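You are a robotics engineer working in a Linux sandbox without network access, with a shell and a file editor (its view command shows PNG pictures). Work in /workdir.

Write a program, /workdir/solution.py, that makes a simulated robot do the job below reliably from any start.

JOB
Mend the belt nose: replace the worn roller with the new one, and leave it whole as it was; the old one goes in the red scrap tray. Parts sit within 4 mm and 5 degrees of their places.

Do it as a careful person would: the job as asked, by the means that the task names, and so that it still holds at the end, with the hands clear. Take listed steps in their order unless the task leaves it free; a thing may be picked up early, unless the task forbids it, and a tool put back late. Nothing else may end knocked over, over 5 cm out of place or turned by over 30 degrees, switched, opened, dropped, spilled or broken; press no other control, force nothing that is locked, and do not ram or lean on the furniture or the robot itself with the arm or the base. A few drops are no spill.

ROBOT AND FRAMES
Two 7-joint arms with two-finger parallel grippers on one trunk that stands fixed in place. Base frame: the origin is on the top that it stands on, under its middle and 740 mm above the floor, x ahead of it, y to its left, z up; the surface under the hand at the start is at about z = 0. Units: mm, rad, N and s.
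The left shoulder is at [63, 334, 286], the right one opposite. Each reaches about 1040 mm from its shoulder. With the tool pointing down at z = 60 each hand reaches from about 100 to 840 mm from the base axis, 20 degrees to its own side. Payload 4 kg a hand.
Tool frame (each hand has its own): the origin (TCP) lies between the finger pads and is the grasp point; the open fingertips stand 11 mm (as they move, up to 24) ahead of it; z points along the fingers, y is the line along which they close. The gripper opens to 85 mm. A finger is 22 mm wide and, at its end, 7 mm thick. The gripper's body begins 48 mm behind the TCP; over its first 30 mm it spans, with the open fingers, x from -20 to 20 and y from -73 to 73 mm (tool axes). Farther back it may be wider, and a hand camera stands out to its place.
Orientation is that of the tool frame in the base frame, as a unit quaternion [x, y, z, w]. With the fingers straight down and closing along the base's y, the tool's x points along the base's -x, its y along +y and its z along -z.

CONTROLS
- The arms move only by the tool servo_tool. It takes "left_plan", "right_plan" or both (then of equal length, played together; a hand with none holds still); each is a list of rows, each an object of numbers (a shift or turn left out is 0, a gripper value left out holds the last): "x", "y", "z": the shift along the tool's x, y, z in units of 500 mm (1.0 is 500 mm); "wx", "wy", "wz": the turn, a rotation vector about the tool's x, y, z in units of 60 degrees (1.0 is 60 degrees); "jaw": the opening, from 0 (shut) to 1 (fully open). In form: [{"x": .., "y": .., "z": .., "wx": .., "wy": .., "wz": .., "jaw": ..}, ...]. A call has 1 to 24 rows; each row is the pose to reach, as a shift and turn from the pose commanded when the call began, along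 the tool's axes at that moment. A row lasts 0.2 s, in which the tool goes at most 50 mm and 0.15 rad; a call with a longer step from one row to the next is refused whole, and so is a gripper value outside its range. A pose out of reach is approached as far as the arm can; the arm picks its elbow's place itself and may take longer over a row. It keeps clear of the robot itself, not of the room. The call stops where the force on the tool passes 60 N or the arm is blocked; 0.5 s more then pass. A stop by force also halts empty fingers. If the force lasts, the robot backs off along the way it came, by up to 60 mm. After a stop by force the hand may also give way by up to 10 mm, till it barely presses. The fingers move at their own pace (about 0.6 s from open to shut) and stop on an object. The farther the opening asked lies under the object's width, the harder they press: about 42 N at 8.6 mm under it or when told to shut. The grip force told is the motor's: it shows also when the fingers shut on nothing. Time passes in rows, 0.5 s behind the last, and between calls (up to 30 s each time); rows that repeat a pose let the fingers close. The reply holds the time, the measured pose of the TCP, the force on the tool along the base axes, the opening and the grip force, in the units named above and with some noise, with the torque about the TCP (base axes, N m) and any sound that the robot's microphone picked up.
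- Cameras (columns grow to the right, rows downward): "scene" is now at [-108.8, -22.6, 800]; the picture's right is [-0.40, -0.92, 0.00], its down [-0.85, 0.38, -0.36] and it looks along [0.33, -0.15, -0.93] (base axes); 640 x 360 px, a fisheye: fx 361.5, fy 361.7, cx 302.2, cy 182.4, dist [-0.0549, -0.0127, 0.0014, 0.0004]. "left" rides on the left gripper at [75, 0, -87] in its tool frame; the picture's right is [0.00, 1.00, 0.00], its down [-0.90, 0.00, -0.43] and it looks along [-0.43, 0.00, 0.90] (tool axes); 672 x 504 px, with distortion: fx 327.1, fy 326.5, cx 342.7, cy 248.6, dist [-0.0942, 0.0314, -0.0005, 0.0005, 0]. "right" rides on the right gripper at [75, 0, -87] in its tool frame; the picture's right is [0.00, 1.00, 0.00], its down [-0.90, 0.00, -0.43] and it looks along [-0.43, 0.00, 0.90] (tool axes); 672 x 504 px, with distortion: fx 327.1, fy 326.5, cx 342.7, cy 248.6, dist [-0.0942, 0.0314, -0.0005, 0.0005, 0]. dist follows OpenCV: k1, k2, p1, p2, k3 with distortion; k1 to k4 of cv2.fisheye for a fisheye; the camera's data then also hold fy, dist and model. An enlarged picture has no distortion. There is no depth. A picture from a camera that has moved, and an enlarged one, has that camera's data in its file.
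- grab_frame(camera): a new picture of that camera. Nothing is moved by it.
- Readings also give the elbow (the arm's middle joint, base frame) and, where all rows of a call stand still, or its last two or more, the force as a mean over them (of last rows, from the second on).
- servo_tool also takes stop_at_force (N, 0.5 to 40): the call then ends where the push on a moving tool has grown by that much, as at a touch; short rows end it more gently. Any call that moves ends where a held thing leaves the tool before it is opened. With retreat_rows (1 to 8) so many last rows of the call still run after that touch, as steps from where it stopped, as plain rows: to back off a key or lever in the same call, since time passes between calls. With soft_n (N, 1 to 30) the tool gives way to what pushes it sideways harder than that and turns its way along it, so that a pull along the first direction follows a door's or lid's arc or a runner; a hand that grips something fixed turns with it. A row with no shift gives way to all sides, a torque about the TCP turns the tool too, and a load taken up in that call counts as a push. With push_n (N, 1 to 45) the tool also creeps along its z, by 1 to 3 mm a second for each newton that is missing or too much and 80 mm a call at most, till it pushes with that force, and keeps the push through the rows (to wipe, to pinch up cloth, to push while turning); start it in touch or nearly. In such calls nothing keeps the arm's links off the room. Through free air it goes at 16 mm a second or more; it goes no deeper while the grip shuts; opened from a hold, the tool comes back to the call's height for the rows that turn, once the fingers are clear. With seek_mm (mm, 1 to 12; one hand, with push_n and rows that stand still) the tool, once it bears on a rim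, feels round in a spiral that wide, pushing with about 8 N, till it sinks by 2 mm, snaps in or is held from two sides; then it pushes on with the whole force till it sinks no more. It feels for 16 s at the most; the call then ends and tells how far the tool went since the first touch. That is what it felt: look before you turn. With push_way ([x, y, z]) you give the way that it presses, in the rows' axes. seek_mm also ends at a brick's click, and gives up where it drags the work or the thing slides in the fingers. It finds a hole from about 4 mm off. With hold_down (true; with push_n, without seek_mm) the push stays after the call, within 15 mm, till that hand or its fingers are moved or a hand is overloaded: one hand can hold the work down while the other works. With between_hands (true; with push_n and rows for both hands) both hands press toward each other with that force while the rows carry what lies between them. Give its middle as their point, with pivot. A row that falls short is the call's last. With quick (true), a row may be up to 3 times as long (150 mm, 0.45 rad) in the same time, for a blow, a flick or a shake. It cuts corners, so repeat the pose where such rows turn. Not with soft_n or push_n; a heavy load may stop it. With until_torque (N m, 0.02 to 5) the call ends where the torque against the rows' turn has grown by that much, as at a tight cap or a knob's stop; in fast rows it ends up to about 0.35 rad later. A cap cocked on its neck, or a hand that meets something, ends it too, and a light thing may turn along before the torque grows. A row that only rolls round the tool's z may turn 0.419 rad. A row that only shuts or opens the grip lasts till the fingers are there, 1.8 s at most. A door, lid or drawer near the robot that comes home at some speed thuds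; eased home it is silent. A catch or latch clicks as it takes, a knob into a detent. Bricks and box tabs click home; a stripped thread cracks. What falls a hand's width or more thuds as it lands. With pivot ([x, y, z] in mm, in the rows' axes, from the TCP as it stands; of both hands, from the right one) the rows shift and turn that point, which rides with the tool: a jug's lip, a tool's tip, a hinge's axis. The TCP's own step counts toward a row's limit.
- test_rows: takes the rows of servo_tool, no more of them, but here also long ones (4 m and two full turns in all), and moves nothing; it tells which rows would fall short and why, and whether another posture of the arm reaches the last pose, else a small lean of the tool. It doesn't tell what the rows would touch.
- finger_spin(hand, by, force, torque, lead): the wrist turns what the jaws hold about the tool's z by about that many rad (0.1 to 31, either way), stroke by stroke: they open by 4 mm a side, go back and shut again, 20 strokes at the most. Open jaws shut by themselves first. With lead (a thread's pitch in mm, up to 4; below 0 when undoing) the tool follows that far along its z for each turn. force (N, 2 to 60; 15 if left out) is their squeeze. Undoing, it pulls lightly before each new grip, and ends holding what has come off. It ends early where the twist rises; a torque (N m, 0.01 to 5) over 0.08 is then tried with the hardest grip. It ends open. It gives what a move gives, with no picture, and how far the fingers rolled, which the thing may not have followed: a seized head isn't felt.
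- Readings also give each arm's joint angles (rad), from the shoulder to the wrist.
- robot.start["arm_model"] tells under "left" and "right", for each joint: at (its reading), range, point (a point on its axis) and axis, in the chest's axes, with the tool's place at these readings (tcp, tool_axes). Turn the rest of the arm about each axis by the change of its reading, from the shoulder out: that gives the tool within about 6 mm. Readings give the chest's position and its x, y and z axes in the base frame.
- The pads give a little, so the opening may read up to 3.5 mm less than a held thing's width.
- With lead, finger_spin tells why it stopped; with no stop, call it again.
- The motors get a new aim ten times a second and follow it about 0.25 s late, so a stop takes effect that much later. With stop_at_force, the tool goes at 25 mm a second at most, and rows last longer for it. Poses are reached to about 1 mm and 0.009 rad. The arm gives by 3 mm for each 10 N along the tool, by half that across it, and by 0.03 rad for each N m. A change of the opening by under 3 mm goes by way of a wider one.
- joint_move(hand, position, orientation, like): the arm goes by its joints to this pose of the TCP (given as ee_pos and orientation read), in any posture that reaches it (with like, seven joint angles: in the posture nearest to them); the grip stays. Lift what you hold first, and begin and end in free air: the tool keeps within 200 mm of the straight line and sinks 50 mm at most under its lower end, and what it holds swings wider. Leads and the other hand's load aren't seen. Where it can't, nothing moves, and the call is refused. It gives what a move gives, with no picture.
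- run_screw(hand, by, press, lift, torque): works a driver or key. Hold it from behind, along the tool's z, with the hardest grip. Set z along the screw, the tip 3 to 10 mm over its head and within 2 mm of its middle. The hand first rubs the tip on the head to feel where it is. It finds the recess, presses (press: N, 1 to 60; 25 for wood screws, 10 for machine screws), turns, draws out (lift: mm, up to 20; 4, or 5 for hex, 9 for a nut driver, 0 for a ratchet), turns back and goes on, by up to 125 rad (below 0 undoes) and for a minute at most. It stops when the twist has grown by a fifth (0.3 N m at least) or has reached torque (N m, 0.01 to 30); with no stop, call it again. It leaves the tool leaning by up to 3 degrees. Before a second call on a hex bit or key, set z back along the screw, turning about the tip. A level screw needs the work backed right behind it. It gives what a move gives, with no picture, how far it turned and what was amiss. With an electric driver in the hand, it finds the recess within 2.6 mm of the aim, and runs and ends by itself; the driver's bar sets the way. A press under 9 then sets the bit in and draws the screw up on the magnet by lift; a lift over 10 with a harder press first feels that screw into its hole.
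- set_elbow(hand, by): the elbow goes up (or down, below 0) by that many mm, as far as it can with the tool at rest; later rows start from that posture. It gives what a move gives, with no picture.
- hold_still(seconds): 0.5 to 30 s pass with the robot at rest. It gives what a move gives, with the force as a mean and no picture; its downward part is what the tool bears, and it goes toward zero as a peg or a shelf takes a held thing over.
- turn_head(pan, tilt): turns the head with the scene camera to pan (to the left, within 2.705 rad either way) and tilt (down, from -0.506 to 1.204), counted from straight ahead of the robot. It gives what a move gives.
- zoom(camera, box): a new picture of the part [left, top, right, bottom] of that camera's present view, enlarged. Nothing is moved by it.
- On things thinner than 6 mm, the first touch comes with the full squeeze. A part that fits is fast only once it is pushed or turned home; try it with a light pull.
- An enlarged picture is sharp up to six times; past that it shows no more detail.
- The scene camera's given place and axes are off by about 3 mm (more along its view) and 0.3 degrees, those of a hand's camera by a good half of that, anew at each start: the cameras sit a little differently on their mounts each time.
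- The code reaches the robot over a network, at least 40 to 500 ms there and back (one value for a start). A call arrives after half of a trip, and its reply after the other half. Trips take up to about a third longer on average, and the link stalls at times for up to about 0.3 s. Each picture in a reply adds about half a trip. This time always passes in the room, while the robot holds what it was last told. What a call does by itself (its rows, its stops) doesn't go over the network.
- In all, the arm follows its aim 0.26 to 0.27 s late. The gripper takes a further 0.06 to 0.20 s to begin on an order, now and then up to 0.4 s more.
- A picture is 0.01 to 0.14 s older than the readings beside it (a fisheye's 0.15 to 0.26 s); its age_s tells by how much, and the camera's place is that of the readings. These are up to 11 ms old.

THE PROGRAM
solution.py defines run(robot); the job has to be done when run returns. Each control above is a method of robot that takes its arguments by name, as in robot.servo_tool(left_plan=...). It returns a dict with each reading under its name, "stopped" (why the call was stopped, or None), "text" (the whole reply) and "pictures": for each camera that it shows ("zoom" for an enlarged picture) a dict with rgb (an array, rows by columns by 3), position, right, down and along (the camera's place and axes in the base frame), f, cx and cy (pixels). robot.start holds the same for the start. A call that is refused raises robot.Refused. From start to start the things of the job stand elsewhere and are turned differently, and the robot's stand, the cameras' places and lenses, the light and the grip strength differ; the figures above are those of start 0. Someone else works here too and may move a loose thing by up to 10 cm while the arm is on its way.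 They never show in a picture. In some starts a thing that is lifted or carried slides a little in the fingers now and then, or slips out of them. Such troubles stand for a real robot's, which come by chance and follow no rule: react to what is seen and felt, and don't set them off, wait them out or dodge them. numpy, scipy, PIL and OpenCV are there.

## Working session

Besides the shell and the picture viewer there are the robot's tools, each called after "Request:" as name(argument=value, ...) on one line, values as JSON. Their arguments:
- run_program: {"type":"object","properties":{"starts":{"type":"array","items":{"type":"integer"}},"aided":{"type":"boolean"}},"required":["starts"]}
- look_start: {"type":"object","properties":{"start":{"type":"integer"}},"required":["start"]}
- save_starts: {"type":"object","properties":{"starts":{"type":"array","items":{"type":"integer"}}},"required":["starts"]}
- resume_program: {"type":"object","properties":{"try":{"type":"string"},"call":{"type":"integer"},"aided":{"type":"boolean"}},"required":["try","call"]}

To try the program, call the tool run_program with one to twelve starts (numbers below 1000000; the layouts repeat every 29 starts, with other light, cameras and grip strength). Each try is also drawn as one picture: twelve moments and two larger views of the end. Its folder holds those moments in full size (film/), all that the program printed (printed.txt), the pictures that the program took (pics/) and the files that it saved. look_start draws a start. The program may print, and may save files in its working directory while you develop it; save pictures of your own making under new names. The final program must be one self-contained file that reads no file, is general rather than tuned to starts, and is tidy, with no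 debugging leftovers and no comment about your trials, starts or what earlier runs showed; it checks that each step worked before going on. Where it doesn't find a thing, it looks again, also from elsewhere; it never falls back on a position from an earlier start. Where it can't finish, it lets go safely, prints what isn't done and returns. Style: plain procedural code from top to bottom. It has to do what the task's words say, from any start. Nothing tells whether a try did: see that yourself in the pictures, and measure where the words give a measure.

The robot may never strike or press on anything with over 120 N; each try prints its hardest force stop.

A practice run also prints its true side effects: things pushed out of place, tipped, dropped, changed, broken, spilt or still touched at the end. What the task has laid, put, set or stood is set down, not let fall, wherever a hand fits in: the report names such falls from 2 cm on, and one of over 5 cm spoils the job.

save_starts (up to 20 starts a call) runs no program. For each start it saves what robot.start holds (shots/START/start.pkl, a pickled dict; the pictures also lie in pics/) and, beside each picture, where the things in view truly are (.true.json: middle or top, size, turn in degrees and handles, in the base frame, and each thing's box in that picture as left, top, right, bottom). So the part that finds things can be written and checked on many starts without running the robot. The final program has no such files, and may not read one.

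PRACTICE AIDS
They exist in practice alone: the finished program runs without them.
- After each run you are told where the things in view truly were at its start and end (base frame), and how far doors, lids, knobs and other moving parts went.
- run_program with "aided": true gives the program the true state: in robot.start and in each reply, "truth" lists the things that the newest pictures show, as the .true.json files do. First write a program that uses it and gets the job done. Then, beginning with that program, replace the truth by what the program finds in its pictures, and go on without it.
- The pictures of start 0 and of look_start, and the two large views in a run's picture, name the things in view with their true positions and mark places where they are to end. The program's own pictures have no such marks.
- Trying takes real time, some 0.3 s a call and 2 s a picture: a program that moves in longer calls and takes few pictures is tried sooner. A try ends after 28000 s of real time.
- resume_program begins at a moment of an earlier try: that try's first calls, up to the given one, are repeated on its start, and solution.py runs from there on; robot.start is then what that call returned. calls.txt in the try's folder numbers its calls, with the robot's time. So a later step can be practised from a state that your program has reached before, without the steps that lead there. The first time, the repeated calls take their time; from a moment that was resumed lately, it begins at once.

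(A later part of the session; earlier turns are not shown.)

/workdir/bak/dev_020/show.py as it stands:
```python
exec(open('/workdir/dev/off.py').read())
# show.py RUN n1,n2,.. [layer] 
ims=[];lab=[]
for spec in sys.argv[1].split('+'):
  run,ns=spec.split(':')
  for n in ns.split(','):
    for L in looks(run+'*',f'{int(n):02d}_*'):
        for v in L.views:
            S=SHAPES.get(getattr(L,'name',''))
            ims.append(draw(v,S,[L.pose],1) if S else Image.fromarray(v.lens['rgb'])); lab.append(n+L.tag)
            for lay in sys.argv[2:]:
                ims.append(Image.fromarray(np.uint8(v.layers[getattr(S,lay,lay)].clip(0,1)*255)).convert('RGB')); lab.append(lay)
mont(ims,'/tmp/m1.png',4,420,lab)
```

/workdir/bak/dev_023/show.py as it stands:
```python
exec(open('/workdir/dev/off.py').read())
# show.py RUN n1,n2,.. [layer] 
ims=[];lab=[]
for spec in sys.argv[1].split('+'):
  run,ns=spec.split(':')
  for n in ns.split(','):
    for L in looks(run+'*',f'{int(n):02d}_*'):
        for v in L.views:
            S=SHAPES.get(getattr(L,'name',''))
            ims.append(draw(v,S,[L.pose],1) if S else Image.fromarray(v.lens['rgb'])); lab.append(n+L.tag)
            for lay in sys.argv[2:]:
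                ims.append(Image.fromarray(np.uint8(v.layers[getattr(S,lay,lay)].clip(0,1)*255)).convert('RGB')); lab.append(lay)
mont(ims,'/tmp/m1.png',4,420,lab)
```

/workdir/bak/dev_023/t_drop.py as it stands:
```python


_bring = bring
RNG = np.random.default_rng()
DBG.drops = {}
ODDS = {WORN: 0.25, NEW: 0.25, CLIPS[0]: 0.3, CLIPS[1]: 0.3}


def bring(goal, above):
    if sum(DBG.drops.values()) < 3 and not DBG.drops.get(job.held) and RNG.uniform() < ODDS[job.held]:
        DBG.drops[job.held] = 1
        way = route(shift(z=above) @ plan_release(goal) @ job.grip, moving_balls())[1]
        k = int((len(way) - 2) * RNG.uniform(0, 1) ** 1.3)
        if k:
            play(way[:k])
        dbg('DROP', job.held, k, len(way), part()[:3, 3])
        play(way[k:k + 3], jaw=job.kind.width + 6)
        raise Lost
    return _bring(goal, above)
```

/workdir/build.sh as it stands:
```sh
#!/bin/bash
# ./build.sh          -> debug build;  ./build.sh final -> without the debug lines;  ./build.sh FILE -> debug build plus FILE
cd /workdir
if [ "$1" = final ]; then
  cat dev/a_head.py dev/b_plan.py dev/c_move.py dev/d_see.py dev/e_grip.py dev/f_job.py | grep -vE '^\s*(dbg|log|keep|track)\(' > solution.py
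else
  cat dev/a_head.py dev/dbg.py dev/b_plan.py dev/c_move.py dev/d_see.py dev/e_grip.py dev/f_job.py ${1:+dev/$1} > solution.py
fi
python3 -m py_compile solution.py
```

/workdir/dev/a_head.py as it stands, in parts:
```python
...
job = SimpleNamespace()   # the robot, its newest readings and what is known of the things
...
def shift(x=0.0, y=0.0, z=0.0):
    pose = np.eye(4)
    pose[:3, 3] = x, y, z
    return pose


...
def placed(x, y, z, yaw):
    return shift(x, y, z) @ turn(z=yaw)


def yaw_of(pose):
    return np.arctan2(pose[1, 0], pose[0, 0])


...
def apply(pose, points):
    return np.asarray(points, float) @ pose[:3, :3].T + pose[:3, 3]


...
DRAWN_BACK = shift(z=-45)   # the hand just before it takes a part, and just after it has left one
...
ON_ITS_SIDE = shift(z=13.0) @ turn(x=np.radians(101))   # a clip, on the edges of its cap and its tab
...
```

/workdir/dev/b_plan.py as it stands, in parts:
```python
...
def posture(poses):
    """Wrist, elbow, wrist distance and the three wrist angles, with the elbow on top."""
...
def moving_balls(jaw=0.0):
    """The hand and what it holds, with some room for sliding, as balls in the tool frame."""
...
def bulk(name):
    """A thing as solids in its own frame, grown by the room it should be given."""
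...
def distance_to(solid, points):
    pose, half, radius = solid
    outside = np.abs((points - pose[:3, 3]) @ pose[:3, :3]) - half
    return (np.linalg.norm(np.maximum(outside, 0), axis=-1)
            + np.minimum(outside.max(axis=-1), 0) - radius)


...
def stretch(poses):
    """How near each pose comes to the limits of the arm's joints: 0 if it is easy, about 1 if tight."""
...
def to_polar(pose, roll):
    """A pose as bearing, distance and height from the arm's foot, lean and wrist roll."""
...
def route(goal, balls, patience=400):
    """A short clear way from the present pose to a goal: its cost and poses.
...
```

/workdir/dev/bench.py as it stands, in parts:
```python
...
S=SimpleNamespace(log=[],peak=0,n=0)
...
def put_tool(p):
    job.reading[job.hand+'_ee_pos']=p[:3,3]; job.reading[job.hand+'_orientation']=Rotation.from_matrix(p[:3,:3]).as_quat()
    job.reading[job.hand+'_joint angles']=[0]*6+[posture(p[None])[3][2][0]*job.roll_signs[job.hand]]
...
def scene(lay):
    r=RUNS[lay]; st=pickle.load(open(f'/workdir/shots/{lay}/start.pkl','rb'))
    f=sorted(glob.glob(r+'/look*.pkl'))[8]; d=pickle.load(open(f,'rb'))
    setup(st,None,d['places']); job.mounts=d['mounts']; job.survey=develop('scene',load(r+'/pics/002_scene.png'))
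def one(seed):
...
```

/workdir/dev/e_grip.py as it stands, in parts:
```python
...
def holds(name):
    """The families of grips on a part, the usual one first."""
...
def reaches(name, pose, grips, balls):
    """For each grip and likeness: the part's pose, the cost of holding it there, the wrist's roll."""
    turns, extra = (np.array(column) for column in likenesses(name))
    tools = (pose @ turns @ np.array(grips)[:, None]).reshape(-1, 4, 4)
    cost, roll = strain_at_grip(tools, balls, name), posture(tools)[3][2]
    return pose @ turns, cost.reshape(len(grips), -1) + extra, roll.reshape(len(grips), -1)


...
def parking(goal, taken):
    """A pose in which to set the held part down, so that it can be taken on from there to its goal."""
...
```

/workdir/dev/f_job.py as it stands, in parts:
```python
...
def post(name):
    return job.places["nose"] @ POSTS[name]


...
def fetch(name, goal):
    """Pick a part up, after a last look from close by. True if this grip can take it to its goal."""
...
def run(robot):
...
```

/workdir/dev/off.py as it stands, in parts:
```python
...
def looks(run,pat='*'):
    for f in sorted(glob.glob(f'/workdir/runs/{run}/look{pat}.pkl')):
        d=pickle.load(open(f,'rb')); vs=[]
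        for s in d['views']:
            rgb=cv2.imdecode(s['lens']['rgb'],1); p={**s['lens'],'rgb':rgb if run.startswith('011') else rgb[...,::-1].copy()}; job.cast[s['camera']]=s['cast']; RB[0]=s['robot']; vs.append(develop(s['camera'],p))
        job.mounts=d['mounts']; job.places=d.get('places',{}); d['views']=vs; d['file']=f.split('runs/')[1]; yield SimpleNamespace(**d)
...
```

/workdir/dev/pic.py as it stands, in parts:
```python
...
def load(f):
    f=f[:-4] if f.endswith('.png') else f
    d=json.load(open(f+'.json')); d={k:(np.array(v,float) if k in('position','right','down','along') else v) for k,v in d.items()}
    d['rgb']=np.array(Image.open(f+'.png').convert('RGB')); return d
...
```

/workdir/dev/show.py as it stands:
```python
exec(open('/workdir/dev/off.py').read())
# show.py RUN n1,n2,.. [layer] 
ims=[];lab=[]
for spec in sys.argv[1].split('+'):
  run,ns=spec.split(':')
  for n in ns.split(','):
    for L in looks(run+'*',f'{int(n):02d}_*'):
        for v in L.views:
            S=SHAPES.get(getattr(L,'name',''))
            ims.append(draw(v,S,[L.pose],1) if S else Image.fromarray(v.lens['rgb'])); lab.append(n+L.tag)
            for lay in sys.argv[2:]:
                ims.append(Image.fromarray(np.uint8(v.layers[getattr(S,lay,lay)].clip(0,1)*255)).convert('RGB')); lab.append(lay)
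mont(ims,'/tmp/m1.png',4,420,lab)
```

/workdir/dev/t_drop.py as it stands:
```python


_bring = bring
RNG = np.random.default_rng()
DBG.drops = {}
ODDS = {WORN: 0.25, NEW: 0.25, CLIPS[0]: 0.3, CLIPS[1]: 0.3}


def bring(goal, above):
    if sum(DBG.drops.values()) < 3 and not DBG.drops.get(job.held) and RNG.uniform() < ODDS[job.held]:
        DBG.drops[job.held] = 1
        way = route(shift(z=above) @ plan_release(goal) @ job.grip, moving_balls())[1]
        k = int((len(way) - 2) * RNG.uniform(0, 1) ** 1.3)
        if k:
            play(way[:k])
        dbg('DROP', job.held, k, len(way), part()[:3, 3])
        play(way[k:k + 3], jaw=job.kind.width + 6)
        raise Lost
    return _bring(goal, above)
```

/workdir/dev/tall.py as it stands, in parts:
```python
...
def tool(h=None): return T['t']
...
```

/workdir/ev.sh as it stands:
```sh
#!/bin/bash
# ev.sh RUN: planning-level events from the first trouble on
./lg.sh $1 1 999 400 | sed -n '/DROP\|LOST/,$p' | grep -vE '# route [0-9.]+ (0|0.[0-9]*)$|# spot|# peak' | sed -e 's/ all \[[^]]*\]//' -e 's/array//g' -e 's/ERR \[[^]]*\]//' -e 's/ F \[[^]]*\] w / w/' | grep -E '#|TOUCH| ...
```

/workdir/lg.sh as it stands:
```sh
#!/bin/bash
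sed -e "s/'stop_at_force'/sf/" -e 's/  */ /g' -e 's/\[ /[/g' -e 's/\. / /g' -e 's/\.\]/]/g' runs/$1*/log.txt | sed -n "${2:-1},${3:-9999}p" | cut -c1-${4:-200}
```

```bash
cd /workdir && sed -n 1,53p dev/bench.py | cut -c1-200 | tail -22; (OMP_NUM_THREADS=1 nohup python3 dev/bench.py 'range(0,60)' > /tmp/bench.txt 2>&1 &) ; ./build.sh t_drop.py && echo built
```

```text
def one(seed):
    rng=np.random.default_rng(seed); lay=sorted(RUNS)[seed%len(RUNS)]; scene(lay); S.log=[];S.peak=0;S.n=0
    S.name=name=CLIPS[seed//len(RUNS)%2]; other=CLIPS[1-CLIPS.index(name)]; sg=np.sign(job.shoulder[1])
    job.places[other]=post(other) if name==CLIPS[0] else placed(361,321*sg,0,1.4) if lay!=11 else post(other)
    path=post(name)[:2,3],np.array([(361,321*sg),(174,134*sg)][CLIPS.index(name)])
    while True:
        k=rng.uniform(); p=path[0]*k+path[1]*(1-k)+rng.normal(size=2)*65
        pose=placed(*p,0,rng.uniform(0,6.3))@(ON_ITS_SIDE if rng.uniform()<.7 else np.eye(4))
        c=apply(pose,SHAPES[name].corners)
        if min(distance_to(s,c).min() for s in solids(name)+[rod(job.shoulder*[1,1,0],job.shoulder,50)])>-2: break
    job.places[name]=pose; put_tool(lookouts(job.places['nose'][:3,3],200)[0]); t=time.time()
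    try: transfer(name,partial(post,name),snap_clip); res='ok'
    except GiveUp as e: res='FAIL '+str(e)
    return seed,f'{seed} L{lay} {name} {p.round()} yaw {np.degrees(yaw_of(pose)).round()} tilt {tilt(pose)} {res} grips {S.n} peak {S.peak:.1f} cpu {time.time()-t:.0f} parks '+' '.join(re.findall(r'\[
_leave=leave
def leave(name,goal): dbg('PUT',goal[:3,3].round()); return _leave(name,goal)
if __name__=='__main__':
    seeds=eval(sys.argv[1])
    for seed,l,lg in Pool(2).imap(one,seeds):
        print(l,flush=True)
        if len(sys.argv)>2:
            for x in lg: print('    ',x[:200])
built
```

Request:
run_program(starts=[261,262,263,264,265,266,267,268,269,270,271,272], aided=true)

```text
start 261: the program ran to its end; ended at 418 s after 223 calls; force stops 0; side effects: none; picture: runs/024_start261/film.png
truly, at the start (base frame, mm): new roller middle [50.0, -178.0, 18.0], turned -124.0 degrees; keeper clip middle [94.0, -214.0, 71.0], turned -45.0 degrees; keeper clip middle [281.0, -401.0, 71.0], turned -45.0 degrees; worn roller middle [187.0, -308.0, 40.0], turned -45.0 degrees; red scrap tray top [393.0, -491.0, 4.0], turned -45.0 degrees; leaflet middle [318.0, -26.0, 133.0], turned -34.0 degrees; scrap tray middle [393.0, -491.0, 15.0], turned -45.0 degrees
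truly, at the end (base frame, mm): new roller middle [188.0, -308.0, 40.0], turned 135.0 degrees; keeper clip middle [94.0, -214.0, 71.0], turned -46.0 degrees; keeper clip middle [281.0, -401.0, 71.0], turned -45.0 degrees; worn roller middle [393.0, -489.0, 22.0], turned -135.0 degrees; red scrap tray top [393.0, -491.0, 4.0], turned -45.0 degrees; leaflet middle [318.0, -26.0, 133.0], turned -34.0 degrees; scrap tray middle [393.0, -491.0, 15.0], turned -45.0 degrees
The belt nose is mended and the worn roller is in the scrap tray.

start 262: the program ran to its end; ended at 513 s after 252 calls; force stops 0; side effects: none; picture: runs/024_start262/film.png
truly, at the start (base frame, mm): new roller middle [189.0, -156.0, 18.0], turned 155.0 degrees; keeper clip middle [94.0, -214.0, 71.0], turned -45.0 degrees; keeper clip middle [281.0, -401.0, 71.0], turned -45.0 degrees; worn roller middle [187.0, -308.0, 40.0], turned -45.0 degrees; red scrap tray top [393.0, -491.0, 4.0], turned -45.0 degrees; leaflet middle [380.0, -68.0, 133.0], turned -45.0 degrees; scrap tray middle [393.0, -491.0, 15.0], turned -45.0 degrees
truly, at the end (base frame, mm): new roller middle [188.0, -307.0, 40.0], turned 135.0 degrees; keeper clip middle [94.0, -214.0, 71.0], turned -45.0 degrees; keeper clip middle [281.0, -401.0, 71.0], turned -45.0 degrees; worn roller middle [393.0, -489.0, 22.0], turned -135.0 degrees; red scrap tray top [393.0, -491.0, 4.0], turned -45.0 degrees; leaflet middle [379.0, -66.0, 133.0], turned -45.0 degrees; scrap tray middle [393.0, -491.0, 15.0], turned -45.0 degrees
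The belt nose is mended and the worn roller is in the scrap tray.

start 263: the program ran to its end; ended at 152 s after 78 calls; force stops 0; side effects: none; picture: runs/024_start263/film.png
truly, at the start (base frame, mm): new roller middle [40.0, -202.0, 18.0], turned -127.0 degrees; keeper clip middle [94.0, -214.0, 71.0], turned -45.0 degrees; keeper clip middle [281.0, -401.0, 71.0], turned -45.0 degrees; worn roller middle [187.0, -308.0, 40.0], turned -45.0 degrees; red scrap tray top [393.0, -491.0, 4.0], turned -45.0 degrees; leaflet middle [357.0, -126.0, 133.0], turned -46.0 degrees; scrap tray middle [393.0, -491.0, 15.0], turned -45.0 degrees
truly, at the end (base frame, mm): new roller middle [40.0, -202.0, 18.0], turned -127.0 degrees; keeper clip middle [207.0, -188.0, 10.0], turned -161.0 degrees; keeper clip middle [459.0, -600.0, 17.0], turned -70.0 degrees; worn roller middle [187.0, -308.0, 40.0], turned -45.0 degrees; red scrap tray top [393.0, -491.0, 4.0], turned -45.0 degrees; leaflet middle [357.0, -126.0, 133.0], turned -46.0 degrees; scrap tray middle [393.0, -491.0, 15.0], turned -45.0 degrees
Stopped: there is no room to set the near clip down. Not done: take the clips off; put the worn roller in the tray; fit the new roller; put the clips back on.

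start 264: the program ran to its end; ended at 633 s after 266 calls; force stops 0; side effects: none; picture: runs/024_start264/film.png
truly, at the start (base frame, mm): new roller middle [9.0, -188.0, 18.0], turned 43.0 degrees; keeper clip middle [94.0, -214.0, 71.0], turned -45.0 degrees; keeper clip middle [281.0, -401.0, 71.0], turned -45.0 degrees; worn roller middle [187.0, -308.0, 40.0], turned -45.0 degrees; red scrap tray top [393.0, -491.0, 4.0], turned -45.0 degrees; scrap tray middle [393.0, -491.0, 15.0], turned -45.0 degrees; leaflet middle [286.0, -38.0, 133.0], turned -44.0 degrees
truly, at the end (base frame, mm): new roller middle [187.0, -308.0, 40.0], turned -45.0 degrees; keeper clip middle [94.0, -214.0, 71.0], turned 135.0 degrees; keeper clip middle [281.0, -401.0, 71.0], turned -45.0 degrees; worn roller middle [395.0, -490.0, 22.0], turned -135.0 degrees; red scrap tray top [393.0, -491.0, 4.0], turned -45.0 degrees; scrap tray middle [393.0, -491.0, 15.0], turned -45.0 degrees; leaflet middle [286.0, -38.0, 133.0], turned -44.0 degrees
The belt nose is mended and the worn roller is in the scrap tray.

start 265: the program ran to its end; ended at 421 s after 196 calls; force stops 0; side effects: none; picture: runs/024_start265/film.png
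truly, at the start (base frame, mm): new roller middle [18.0, -110.0, 30.0], turned 45.0 degrees; keeper clip middle [94.0, -214.0, 71.0], turned -45.0 degrees; keeper clip middle [281.0, -401.0, 71.0], turned -45.0 degrees; worn roller middle [187.0, -308.0, 40.0], turned -45.0 degrees; red scrap tray top [393.0, -491.0, 4.0], turned -45.0 degrees; leaflet middle [428.0, -66.0, 133.0], turned -50.0 degrees; scrap tray middle [393.0, -491.0, 15.0], turned -45.0 degrees
truly, at the end (base frame, mm): new roller middle [187.0, -308.0, 40.0], turned -45.0 degrees; keeper clip middle [94.0, -214.0, 71.0], turned -45.0 degrees; keeper clip middle [281.0, -401.0, 71.0], turned -45.0 degrees; worn roller middle [392.0, -489.0, 22.0], turned -135.0 degrees; red scrap tray top [393.0, -491.0, 4.0], turned -45.0 degrees; leaflet middle [428.0, -66.0, 133.0], turned -50.0 degrees; scrap tray middle [393.0, -491.0, 15.0], turned -45.0 degrees
The belt nose is mended and the worn roller is in the scrap tray.

start 266: the program ran to its end; ended at 434 s after 196 calls; force stops 0; side effects: none; picture: runs/024_start266/film.png
truly, at the start (base frame, mm): new roller middle [37.0, -91.0, 30.0], turned -135.0 degrees; keeper clip middle [94.0, -214.0, 71.0], turned -45.0 degrees; keeper clip middle [281.0, -401.0, 71.0], turned -45.0 degrees; worn roller middle [187.0, -308.0, 40.0], turned -45.0 degrees; red scrap tray top [393.0, -491.0, 4.0], turned -45.0 degrees; leaflet middle [460.0, -106.0, 133.0], turned -40.0 degrees; scrap tray middle [393.0, -491.0, 15.0], turned -45.0 degrees
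truly, at the end (base frame, mm): new roller middle [187.0, -307.0, 40.0], turned -45.0 degrees; keeper clip middle [94.0, -214.0, 71.0], turned -45.0 degrees; keeper clip middle [281.0, -401.0, 71.0], turned 135.0 degrees; worn roller middle [395.0, -490.0, 22.0], turned -135.0 degrees; red scrap tray top [393.0, -491.0, 4.0], turned -45.0 degrees; leaflet middle [460.0, -106.0, 133.0], turned -40.0 degrees; scrap tray middle [393.0, -491.0, 15.0], turned -45.0 degrees
The belt nose is mended and the worn roller is in the scrap tray.

start 267: the program ran to its end; ended at 420 s after 226 calls; force stops 0; side effects: none; picture: runs/024_start267/film.png
truly, at the start (base frame, mm): new roller middle [66.0, -167.0, 18.0], turned -146.0 degrees; keeper clip middle [94.0, -214.0, 71.0], turned -45.0 degrees; keeper clip middle [281.0, -401.0, 71.0], turned -45.0 degrees; worn roller middle [187.0, -308.0, 40.0], turned -45.0 degrees; red scrap tray top [393.0, -491.0, 4.0], turned -45.0 degrees; leaflet middle [428.0, -96.0, 133.0], turned -41.0 degrees; scrap tray middle [393.0, -491.0, 15.0], turned -45.0 degrees
truly, at the end (base frame, mm): new roller middle [188.0, -307.0, 40.0], turned 135.0 degrees; keeper clip middle [94.0, -214.0, 71.0], turned 135.0 degrees; keeper clip middle [281.0, -401.0, 71.0], turned 135.0 degrees; worn roller middle [394.0, -488.0, 22.0], turned -135.0 degrees; red scrap tray top [393.0, -491.0, 4.0], turned -45.0 degrees; leaflet middle [428.0, -96.0, 133.0], turned -41.0 degrees; scrap tray middle [393.0, -491.0, 15.0], turned -45.0 degrees
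The belt nose is mended and the worn roller is in the scrap tray.

start 268: the program ran to its end; ended at 393 s after 200 calls; force stops 0; side effects: none; picture: runs/024_start268/film.png
truly, at the start (base frame, mm): new roller middle [18.0, -110.0, 30.0], turned 45.0 degrees; keeper clip middle [94.0, -214.0, 71.0], turned -45.0 degrees; keeper clip middle [281.0, -401.0, 71.0], turned -45.0 degrees; worn roller middle [187.0, -308.0, 40.0], turned -45.0 degrees; red scrap tray top [392.0, -491.0, 4.0], turned -45.0 degrees; leaflet middle [435.0, -70.0, 133.0], turned -39.0 degrees; scrap tray middle [392.0, -491.0, 15.0], turned -45.0 degrees
truly, at the end (base frame, mm): new roller middle [189.0, -308.0, 40.0], turned -45.0 degrees; keeper clip middle [94.0, -214.0, 71.0], turned -45.0 degrees; keeper clip middle [281.0, -401.0, 71.0], turned -45.0 degrees; worn roller middle [393.0, -489.0, 22.0], turned -135.0 degrees; red scrap tray top [392.0, -491.0, 4.0], turned -45.0 degrees; leaflet middle [435.0, -70.0, 133.0], turned -39.0 degrees; scrap tray middle [392.0, -491.0, 15.0], turned -45.0 degrees
The belt nose is mended and the worn roller is in the scrap tray.

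start 269: the program ran to its end; ended at 377 s after 191 calls; force stops 0; side effects: none; picture: runs/024_start269/film.png
truly, at the start (base frame, mm): new roller middle [18.0, -110.0, 30.0], turned 45.0 degrees; keeper clip middle [94.0, -214.0, 71.0], turned -45.0 degrees; keeper clip middle [281.0, -401.0, 71.0], turned -45.0 degrees; worn roller middle [187.0, -308.0, 40.0], turned -45.0 degrees; red scrap tray top [393.0, -491.0, 4.0], turned -45.0 degrees; leaflet middle [367.0, -42.0, 133.0], turned -37.0 degrees; scrap tray middle [393.0, -491.0, 15.0], turned -45.0 degrees
truly, at the end (base frame, mm): new roller middle [188.0, -307.0, 40.0], turned -45.0 degrees; keeper clip middle [94.0, -214.0, 71.0], turned -45.0 degrees; keeper clip middle [281.0, -401.0, 71.0], turned -45.0 degrees; worn roller middle [394.0, -489.0, 22.0], turned -135.0 degrees; red scrap tray top [393.0, -491.0, 4.0], turned -45.0 degrees; leaflet middle [367.0, -42.0, 133.0], turned -37.0 degrees; scrap tray middle [393.0, -491.0, 15.0], turned -45.0 degrees
The belt nose is mended and the worn roller is in the scrap tray.

start 270: the program ran to its end; ended at 555 s after 298 calls; force stops 0; side effects: none; picture: runs/024_start270/film.png
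truly, at the start (base frame, mm): new roller middle [33.0, -209.0, 18.0], turned -131.0 degrees; keeper clip middle [94.0, -214.0, 71.0], turned -45.0 degrees; keeper clip middle [281.0, -401.0, 71.0], turned -45.0 degrees; worn roller middle [187.0, -308.0, 40.0], turned -45.0 degrees; red scrap tray top [392.0, -491.0, 4.0], turned -45.0 degrees; leaflet middle [470.0, -107.0, 133.0], turned -43.0 degrees; scrap tray middle [392.0, -491.0, 15.0], turned -45.0 degrees
truly, at the end (base frame, mm): new roller middle [188.0, -308.0, 40.0], turned 135.0 degrees; keeper clip middle [94.0, -214.0, 71.0], turned -45.0 degrees; keeper clip middle [281.0, -401.0, 71.0], turned -45.0 degrees; worn roller middle [393.0, -490.0, 22.0], turned -135.0 degrees; red scrap tray top [392.0, -491.0, 4.0], turned -45.0 degrees; leaflet middle [470.0, -107.0, 133.0], turned -43.0 degrees; scrap tray middle [392.0, -491.0, 15.0], turned -45.0 degrees
The belt nose is mended and the worn roller is in the scrap tray.

start 271: the program ran to its end; ended at 381 s after 176 calls; force stops 0; side effects: none; picture: runs/024_start271/film.png
truly, at the start (base frame, mm): new roller middle [18.0, -110.0, 30.0], turned 45.0 degrees; keeper clip middle [94.0, -214.0, 71.0], turned -45.0 degrees; keeper clip middle [281.0, -401.0, 71.0], turned -45.0 degrees; worn roller middle [187.0, -308.0, 40.0], turned -45.0 degrees; red scrap tray top [393.0, -491.0, 4.0], turned -45.0 degrees; leaflet middle [357.0, -55.0, 133.0], turned -38.0 degrees; scrap tray middle [393.0, -491.0, 15.0], turned -45.0 degrees
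truly, at the end (base frame, mm): new roller middle [187.0, -308.0, 40.0], turned -45.0 degrees; keeper clip middle [221.0, -110.0, 10.0], turned -53.0 degrees; keeper clip middle [571.0, -532.0, 10.0], turned 70.0 degrees; worn roller middle [394.0, -490.0, 22.0], turned -135.0 degrees; red scrap tray top [393.0, -492.0, 4.0], turned -45.0 degrees; leaflet middle [357.0, -55.0, 133.0], turned -38.0 degrees; scrap tray middle [393.0, -492.0, 15.0], turned -45.0 degrees
Stopped: the hand can't get at the near clip. Not done: put the clips back on.

start 272: the program ran to its end; ended at 438 s after 216 calls; force stops 0; side effects: none; picture: runs/024_start272/film.png
truly, at the start (base frame, mm): new roller middle [385.0, 477.0, 30.0], turned -45.0 degrees; keeper clip middle [281.0, 401.0, 71.0], turned -135.0 degrees; keeper clip middle [94.0, 214.0, 71.0], turned -135.0 degrees; worn roller middle [187.0, 308.0, 40.0], turned -135.0 degrees; red scrap tray top [253.0, 225.0, 4.0], turned 133.0 degrees; leaflet middle [492.0, 141.0, 133.0], turned -123.0 degrees; scrap tray middle [253.0, 225.0, 15.0], turned 133.0 degrees
truly, at the end (base frame, mm): new roller middle [187.0, 307.0, 40.0], turned -135.0 degrees; keeper clip middle [281.0, 401.0, 71.0], turned -135.0 degrees; keeper clip middle [94.0, 214.0, 71.0], turned -135.0 degrees; worn roller middle [253.0, 224.0, 22.0], turned -136.0 degrees; red scrap tray top [253.0, 225.0, 4.0], turned 133.0 degrees; leaflet middle [492.0, 141.0, 133.0], turned -123.0 degrees; scrap tray middle [253.0, 225.0, 15.0], turned 133.0 degrees
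The belt nose is mended and the worn roller is in the scrap tray.
```

```bash
cd /workdir && ./ev.sh 024_start263 1 40; echo; ./ev.sh 024_start271 1 999 | tail -22; echo; grep -c ok /tmp/bench.txt; grep FAIL /tmp/bench.txt | cut -c1-170; wc -l /tmp/bench.txt
```

```text
 # DROP near clip 0 26 [92.6 -214.7 72.9]
t=95.2 [131.3 -220.8 115.1] e=1.0/0.006 w20.1 0.1 [keep [208 -188 10] -161.0 102]
 # LOST near clip
 # tumbles [([208.7, -186.3, 16 ]), ([210 , -186.5, 12.9])] 2 [205.7 203.5 200.7 198.2 197.5 196.6] [102.9 99 95.6 120.5 107.4 112.5]
 # 14 fit near clip + sr d [0.7 -10.2 11.8 0.8 -138.6 -114.2] sup [95 96 94] fill 1.0  
 # grip near clip DETOUR 34.0 46 at [10.5 -23.7 17 ] dir [-4 9 -0] lean 26.0 19.06
 # 15 fit near clip + sr d [-0.4 0.7 1 0 -0 -0 ] sup [91 98 93] fill 0.94  
 # grip near clip DETOUR 34.0 46 at [10.5 -23.7 17 ] dir [-4 9 -0] lean 26.0 19.18
t=121.3 [199.8 -179.9 77.3] e=0.6/0.000 w34.2 30.7 {sf: 25} [keep in hand [-1.2 -0.1 24.2] tilt 99]
 # route 1157.17 1145.77
 # park [543.3 -523.7 13 ] -40.0 13.97 1171.14
 # route 2313.96 2302.68
 # park [603.3 -463.7 13 ] -0.0 14.19 2328.15
 # route 1418.85 1407.57
 # park [543.3 -603.7 13 ] -20.0 15.5 1434.35
 # route 162.92 149.28
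 # park [623.3 -543.7 13 ] 160.0 16.16 179.08
 # 16 fit near clip + held sr d [-0.6 0.1 0.7 0.6 0.1 1.7] sup [89 70 82] fill 1.0  
 # 17 fit near clip - held sr d [-0.8 0.2 0.7 0.4 0.2 1.6] sup [89 67 81] fill 1.0  
t=136.4 [199.6 -178.6 32.2] e=32.2/0.000 w34.2 30.7 {sf: 6} TOUCH 

 # 31 fit new roller - sr d [31 0 6.2 -0 0.1 6.9] sup [54 54 56] fill 0.0  
 # 32 fit new roller + sr d [-5.8 -3.3 5.9 -0 0.2 -2.1] sup [91 88 90] fill 0.92  
 # grip new roller direct 36.0 48 at [5.8 0 9.3] dir [-5 0 -8] lean 32.0 2.88
 # 33 fit new roller + sr d [-0.6 0.3 1.5 -0 -0.1 0 ] sup [84 92 86] fill 0.81  
 # grip new roller direct 36.0 48 at [5.2 0 9.7] dir [-5 0 -9] lean 28.0 2.68
t=314.1 [172.6 -280.3 79 ] e=1.3/0.000 w35.7 44.0 {sf: 25} [new in hand [-0.7 0 10.6] tilt 135]
 # 34 fit new roller + held sr d [-0.1 0.7 -0 0.1 0 -0.1] sup [93 88 93] fill 0.86  
t=329.4 [192.1 -310.6 49.2] e=6.4/0.006 w35.7 43.3 {sf: 10} TOUCH 
 # lowered [0.2 -0.7 -0.8 0.1 -0 -0.2] ['heard: pop', 'heard: pop']
t=331.6 [192.2 -310.7 49.2] e=0.0/0.000 w47.8 0.1 {'jaw': 48} [new [187 -308 40] -45.0 132]
 # 35 fit new roller + sr d [0 -0.3 0.9 -0 -1 -0.3] sup [53 76 66] fill 0.95  
 # grip near clip direct 14.0 36 at [7.8 0 44.5] dir [-4 0 -9] lean 24.0 0.42
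 # 36 fit near clip + sr d [-0 0.1 0.1 0 0 0 ] sup [85 91 88] fill 1.0  
 # grip near clip direct 14.0 36 at [7.8 0 44.5] dir [-4 0 -9] lean 24.0 0.42
t=347.3 [203.1 -155.6 89.9] e=0.5/0.000 w14.1 43.9 {sf: 25} [keep in hand [3.6 0.4 28.9] tilt 0]
 # DROP near clip 9 18 [145.1 -171.9 72.6]
t=351.9 [132.4 -181.6 120.7] e=0.6/0.005 w20.0 0.0 [keep [221 -110 10] -53.0 102]
 # LOST near clip
 # tumbles [([216.6, -110.4, 16 ]), ([222.3, -109.5, 3.9])] 2 [202 201.2 197.4 196.9 193.4 192.7] [103.5 99.4 94.9 108 97.4 43.9]
 # 37 fit near clip + sr d [1.2 16.2 9.5 99.2 21.9 18 ] sup [73 87 77] fill 1.0  
 # 38 fit near clip - sr d [-0.9 1 -0.3 -2.7 -0.5 -0.8] sup [72 87 76] fill 1.0  
 # grip near clip DETOUR 32.0 42 at [0 25.3 38 ] dir [-0 -9 -4] lean 37.0 74.86

59
16 L1 near clip [ 170. -112.] yaw 126.0 tilt 101.0 FAIL there is no room to set the near clip down grips 1 peak 2.9 cpu 9 parks 
60 /tmp/bench.txt
```

```bash
cd /workdir && OMP_NUM_THREADS=1 python3 dev/show.py '024_start263:14,15+024_start271:37' && sed -n 1,31p dev/bench.py | cut -c1-240
```

```text
exec(open('/workdir/dev/offp.py').read())
from multiprocessing import Pool
import copy
RUNS={}
for r in sorted(glob.glob('/workdir/runs/01[457]_*')):
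    RUNS.setdefault(int(r.split('start')[1])%29,r)
S=SimpleNamespace(log=[],peak=0,n=0)
def dbg(*a): S.log.append(re.sub(r'\s+',' ',' '.join(map(str,a))))
def put_tool(p):
    job.reading[job.hand+'_ee_pos']=p[:3,3]; job.reading[job.hand+'_orientation']=Rotation.from_matrix(p[:3,:3]).as_quat()
    job.reading[job.hand+'_joint angles']=[0]*6+[posture(p[None])[3][2][0]*job.roll_signs[job.hand]]
def play(way,jaw=None,**o):
    if jaw: job.reading[job.hand+'_gripper_width']=jaw
    prev=[tool()]+list(way)
    for a,b in zip(prev,prev[1:]):
        d,an=gap(a,b); assert d<50 and an<.15,(d,an)
    b,job.balks=job.balks,[]
    c=strain(way,hand_balls(opening()),S.name); job.balks=b
    if c.max()>5: dbg('PEAK',c.max().round(1),c.argmax(),len(c),o)
    S.peak=max(S.peak,c.max()); put_tool(way[-1]); return False
def set_jaw(w): job.reading[job.hand+'_gripper_width']=w or job.kind.width; S.n+=w==0
def in_reach(way): return True
def check_place(n): return True
def pictures(*a): return []
def recognise(*a): return None
def heard(s): return True
def lower(goal,*a): move(goal@job.grip); return 0
def scene(lay):
    r=RUNS[lay]; st=pickle.load(open(f'/workdir/shots/{lay}/start.pkl','rb'))
    f=sorted(glob.glob(r+'/look*.pkl'))[8]; d=pickle.load(open(f,'rb'))
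    setup(st,None,d['places']); job.mounts=d['mounts']; job.survey=develop('scene',load(r+'/pics/002_scene.png'))
```

View /tmp/m1.png

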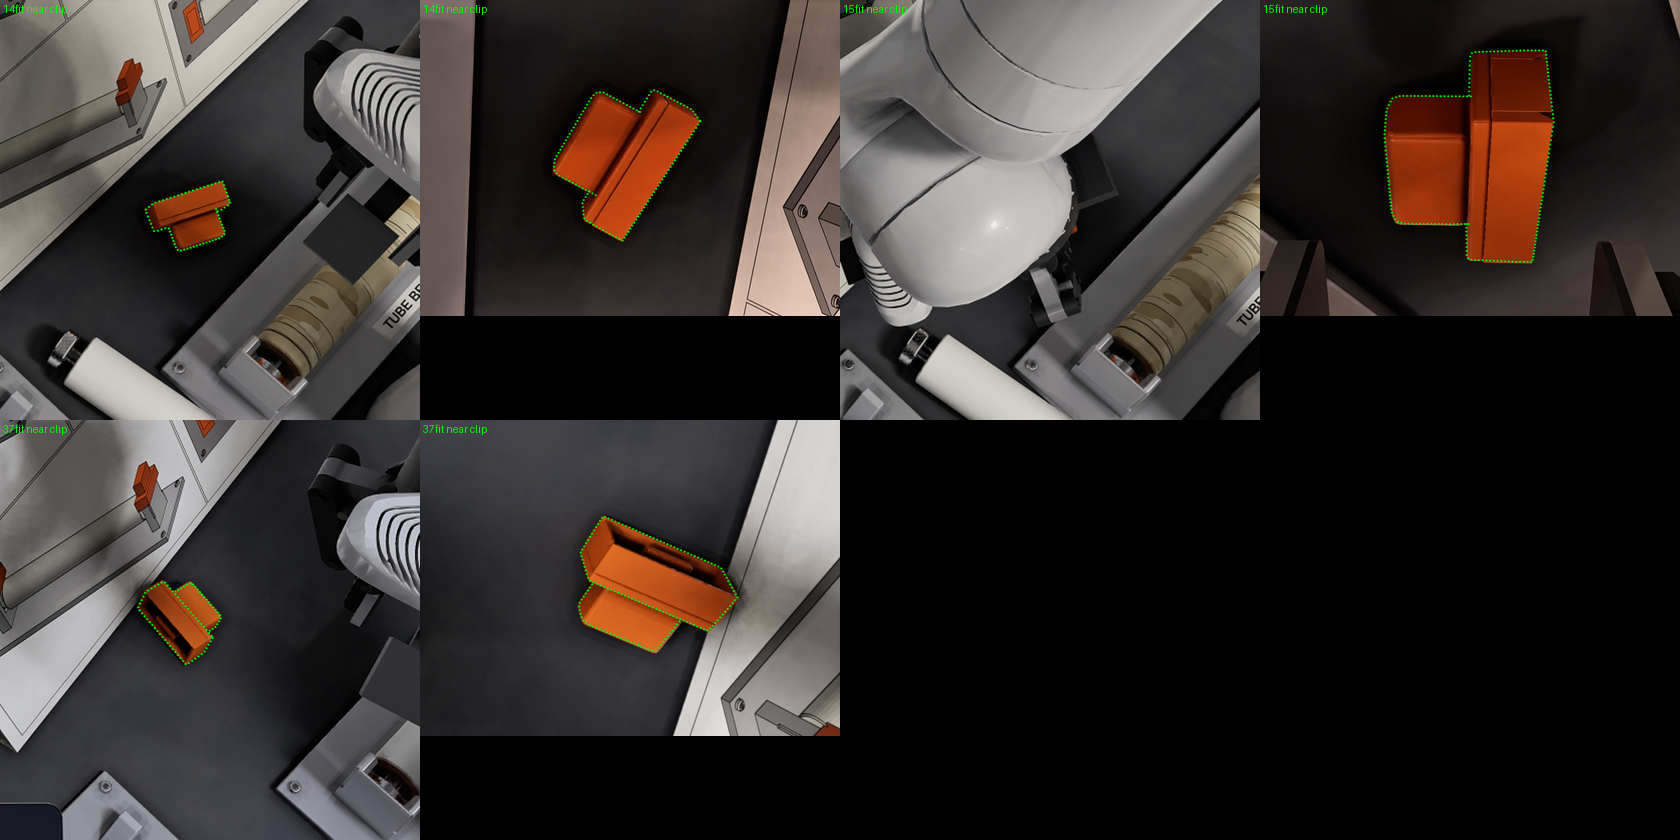

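```bash
cd /workdir && cat dev/offp.py && cat > dev/e5.py <<'EOF'
src=open('/workdir/dev/bench.py').read(); exec(src[:src.index('def one(')])
def dbg(*a): print(re.sub(r'\s+',' ',' '.join(map(str,a)))[:200])
def load_case(run,n):
    r=glob.glob(f'/workdir/runs/{run}')[0]; lay=int(run.split('start')[1])%29
    scene(lay); d=pickle.load(open(glob.glob(r+f'/look{n:02d}_*.pkl')[0],'rb'))
    job.places=d['places']; job.places[d['name']]=d['pose']; S.name=d['name']; put_tool(d['tool']); return d['name']
def parts(pose,balls,name):
    pts=apply(pose,balls[:,:3]); out={'stretch':stretch(pose[None])[0].round(1)}
    for k,p in job.places.items():
        if k!=name: 
            d=min((distance_to((p@l,h,r),pts)-balls[:,3]).min() for l,h,r in bulk(k))
            if d<3: out[k]=d.round(1)
    return out,np.degrees(np.ravel(posture(pose[None])[3])).round(),posture(pose[None])[2].round()
if __name__=='__main__':
  for run,n in(('024_start263',15),('024_start271',37)):
    name=load_case(run,n); print(run,job.places['leaflet'][:2,3],np.degrees(yaw_of(job.places['leaflet'])))
    for kind in holds(name):
        poses,here,roll=reaches(name,job.places[name],kind.grips,kind.balls)
        g,l=np.unravel_index(np.argmin(here),here.shape); t=poses[l]@kind.grips[g]
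        print(kind.width,kind.gape,here.min().round(1),parts(t,kind.balls,name),parts(t@DRAWN_BACK,kind.balls,name)[0])
    if n==15:
        fetch(name,post(name))
        for xy,yaw in(((543,-523),-40),((623,-543),160)):
            for pat in(0,400): t=time.time(); route(shift(z=45)@placed(*xy,0,np.radians(yaw))@ON_ITS_SIDE@job.grip,moving_balls(),pat); print(time.time()-t)
EOF
OMP_NUM_THREADS=1 python3 dev/e5.py 2>&1 | sed -e 's/np.float64//g' -e 's/array//g'
```

```text
exec(open('/workdir/dev/offj.py').read())
exec(open('/workdir/dev/c_move.py').read())
import re
def setup(start, reading=None, places=None):
    job.robot=SimpleNamespace(start=start); job.reading={**start, **(reading or {})}; job.balks=[]; job.held=None; job.sounds=[]
    read_build()
    if places: job.places=dict(places); choose_arm()
024_start263 [ 357.1 -126.2] 131.98746189216243
14.0 36 5506.6 ({'stretch': (0.0), 'leaflet': (-40.5), 'new roller': (-17.5), 'cradle': (-14.1)}, ([-23.,  95.,  99.]), ([527.])) {'stretch': (0.0), 'leaflet': (-44.3), 'cradle': (-29.5)}
14.0 23 5506.6 ({'stretch': (0.0), 'leaflet': (-40.5), 'new roller': (-17.5), 'cradle': (-14.1)}, ([-23.,  95.,  99.]), ([527.])) {'stretch': (0.0), 'leaflet': (-44.3), 'cradle': (-29.5)}
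32.0 42 2305.3 ({'stretch': (84.8), 'nose': (-40.6), 'worn roller': (-32.0), 'new roller': (-13.8)}, ([ -66.,   34., -129.]), ([242.])) {'stretch': (77.7), 'nose': (-20.9), 'worn roller': (-25.6), 'new roller': (-22.7)}
49.0 61 89.6 ({'stretch': (19.6), 'leaflet': (-13.7)}, ([   9.,   15., -169.]), ([256.])) {'stretch': (6.6), 'leaflet': (-3.3)}
21.0 33 2819.2 ({'stretch': (0.0), 'leaflet': (-42.3)}, ([16., 97., 92.]), ([552.])) {'stretch': (0.1), 'leaflet': (-55.1)}
34.0 46 0.5 ({'stretch': (0.5)}, ([-51.,  27.,  23.]), ([258.])) {'stretch': (0.0)}
grip near clip DETOUR 34.0 46 at [ 10.5 -23.7 17. ] dir [-4. 9. -0.] lean 26.0 all [99. 99. 99. 99. 99. 99. 99. 19.2] 19.18
route 0.13 0
grip near clip DETOUR 34.0 46 at [ 10.5 -23.7 17. ] dir [-4. 9. -0.] lean 26.0 all [99. 99. 99. 99. 99. 99. 99. 19.2] 19.18
route 17.63 0
2.470580816268921
route 17.63 0
1.589780330657959
route 22.42 0
4.511021614074707
route 22.42 0
3.6376447677612305
024_start271 [358.5 -54.5] 143.68868493735187
14.0 36 6439.7 ({'stretch': (99.7), 'nose': (-49.3), 'new roller': (-19.1)}, ([-68.,  45., -18.]), ([297.])) {'stretch': (54.2), 'nose': (-45.3), 'new roller': (-20.2)}
14.0 23 6439.7 ({'stretch': (99.7), 'nose': (-49.3), 'new roller': (-19.1)}, ([-68.,  45., -18.]), ([297.])) {'stretch': (54.2), 'nose': (-45.3), 'new roller': (-20.2)}
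32.0 42 62.6 ({'stretch': (0.1), 'leaflet': (-12.8)}, ([64., 34.,  3.]), ([286.])) {'stretch': (0.0)}
49.0 61 199.6 ({'stretch': (0.1), 'leaflet': (-25.2)}, ([66., 40., -3.]), ([294.])) {'stretch': (0.0), 'leaflet': (-5.6)}
21.0 33 2577.9 ({'stretch': (0.0), 'leaflet': (-33.4)}, ([-27.,  98.,  78.]), ([569.])) {'stretch': (0.2), 'leaflet': (-33.5)}
34.0 46 59.0 ({'stretch': (0.3), 'leaflet': (-12.3)}, ([ 55.,  13., 129.]), ([267.])) {'stretch': (1.7)}
```

```bash
cd /workdir && ./lg.sh 024_start263 1 999 220 | tail -32 | grep -v '#' ; ls runs/024_start263 | head -30; tail -12 runs/024_start263/calls.txt | cut -c1-150; cat > dev/e6.py <<'EOF'
src=open('/workdir/dev/e5.py').read(); exec(src[:src.index("if __name__")])
name=load_case('024_start263',15); fetch(name,post(name))
try: print(parking(post(name),[]))
except GiveUp as e: print(e)
print(to_polar(tool(),0), posture(tool()[None])[3])
EOF
OMP_NUM_THREADS=1 python3 dev/e6.py
```

```text
t=102.1 [126.1 -223.4 239.8] e=3.0/0.011 F [-0.3 -0.2 0.2] w 36.0 0.1 
t=111.6 [186.7 -166.2 72.2] e=2.2/0.011 F [0.8 -0.6 -0.4] w 45.9 0.0 
t=116.2 [199.9 -178.4 32.1] e=1.4/0.005 F [-0.2 -0.2 -0.4] w 45.9 0.0 {sf: 5} 
t=117.5 [199.9 -179.3 32.3] e=0.7/0.007 F [-0.7 -0.1 -0.2] w 45.9 0.1 
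t=118.5 [199.9 -179.3 32.3] e=0.0/0.000 F [-0.2 -0.1 0.3] w 34.2 30.4 {'jaw': 0} 
t=121.3 [199.8 -179.9 77.3] e=0.6/0.000 F [0.5 -0.2 0 ] w 34.2 30.7 {sf: 25} [keep in hand [-1.2 -0.1 24.2] tilt 99]
t=129.7 [199.7 -179.1 77.3] e=0.5/0.007 F [-0.3 -0.3 -0.9] w 34.2 31.1 
t=136.4 [199.6 -178.6 32.2] e=32.2/0.000 F [0.6 0.4 1.3] w 34.2 30.7 {sf: 6} TOUCH 
t=138.5 [199.6 -178.7 32.2] e=0.0/0.000 F [-0.5 -0.8 1.3] w 46.8 0.0 {'jaw': 46} 
t=140.1 [187 -163.7 72.6] e=1.0/0.000 F [0.6 -0.8 0.8] w 46.8 0.1 
t=146.7 [276.9 -276.2 193.5] e=1.6/0.005 F [-0.1 0.1 0.2] w 46.8 0.0 
t=152.1 [400.9 -483.5 287.2] e=1.3/0.000 F [-0.1 0.2 -0.5] w 46.8 0.0 
calls.txt
film
film.png
log.txt
look01_fit_far_clip.pkl
look02_fit_near_clip.pkl
look03_fit_tray.pkl
look04_fit_tray.pkl
look05_fit_new_roller.pkl
look06_fit_near_clip.pkl
look07_fit_far_clip.pkl
look08_fit_far_clip.pkl
look09_fit_far_clip.pkl
look10_fit_far_clip.pkl
look11_fit_far_clip.pkl
look12_fit_far_clip.pkl
look13_fit_near_clip.pkl
look14_fit_near_clip.pkl
look15_fit_near_clip.pkl
look16_fit_near_clip.pkl
look17_fit_near_clip.pkl
pics
printed.txt
solution.py
67 121.3 s servo_tool
68 128.2 s test_rows
69 129.7 s servo_tool
70 129.7 s zoom
71 129.9 s zoom
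72 136.4 s servo_tool
73 137.5 s hold_still
74 138.5 s servo_tool
75 140.1 s servo_tool
76 141.3 s test_rows
77 146.7 s servo_tool
78 152.1 s servo_tool
grip near clip DETOUR 34.0 46 at [ 10.5 -23.7 17. ] dir [-4. 9. -0.] lean 26.0 all [99. 99. 99. 99. 99. 99. 99. 19.2] 19.18
route 0.13 0
grip near clip DETOUR 34.0 46 at [ 10.5 -23.7 17. ] dir [-4. 9. -0.] lean 26.0 all [99. 99. 99. 99. 99. 99. 99. 19.2] 19.18
route 110.93 102.17
park [ 543.8 -522.9 13. ] -40.0 13.96 124.9
route 10.59 1.12
park [ 603.8 -442.9 13. ] 180.0 14.83 25.41
route 212.85 203.66
park [ 543.8 -602.9 13. ] -20.0 15.45 228.3
route 27.12 15.56
park [ 623.8 -522.9 13. ] 160.0 16.03 43.16
[[  -1.     0.     0.   603.8]
 [   0.     0.2   -1.  -442.9]
 [   0.    -1.    -0.2   13. ]
 [   0.     0.     0.     1. ]]
[  0.8 205.4  77.1  -0.5   0.   -1. ] (array([-0.7]), array([0.6]), array([0.1]))
```

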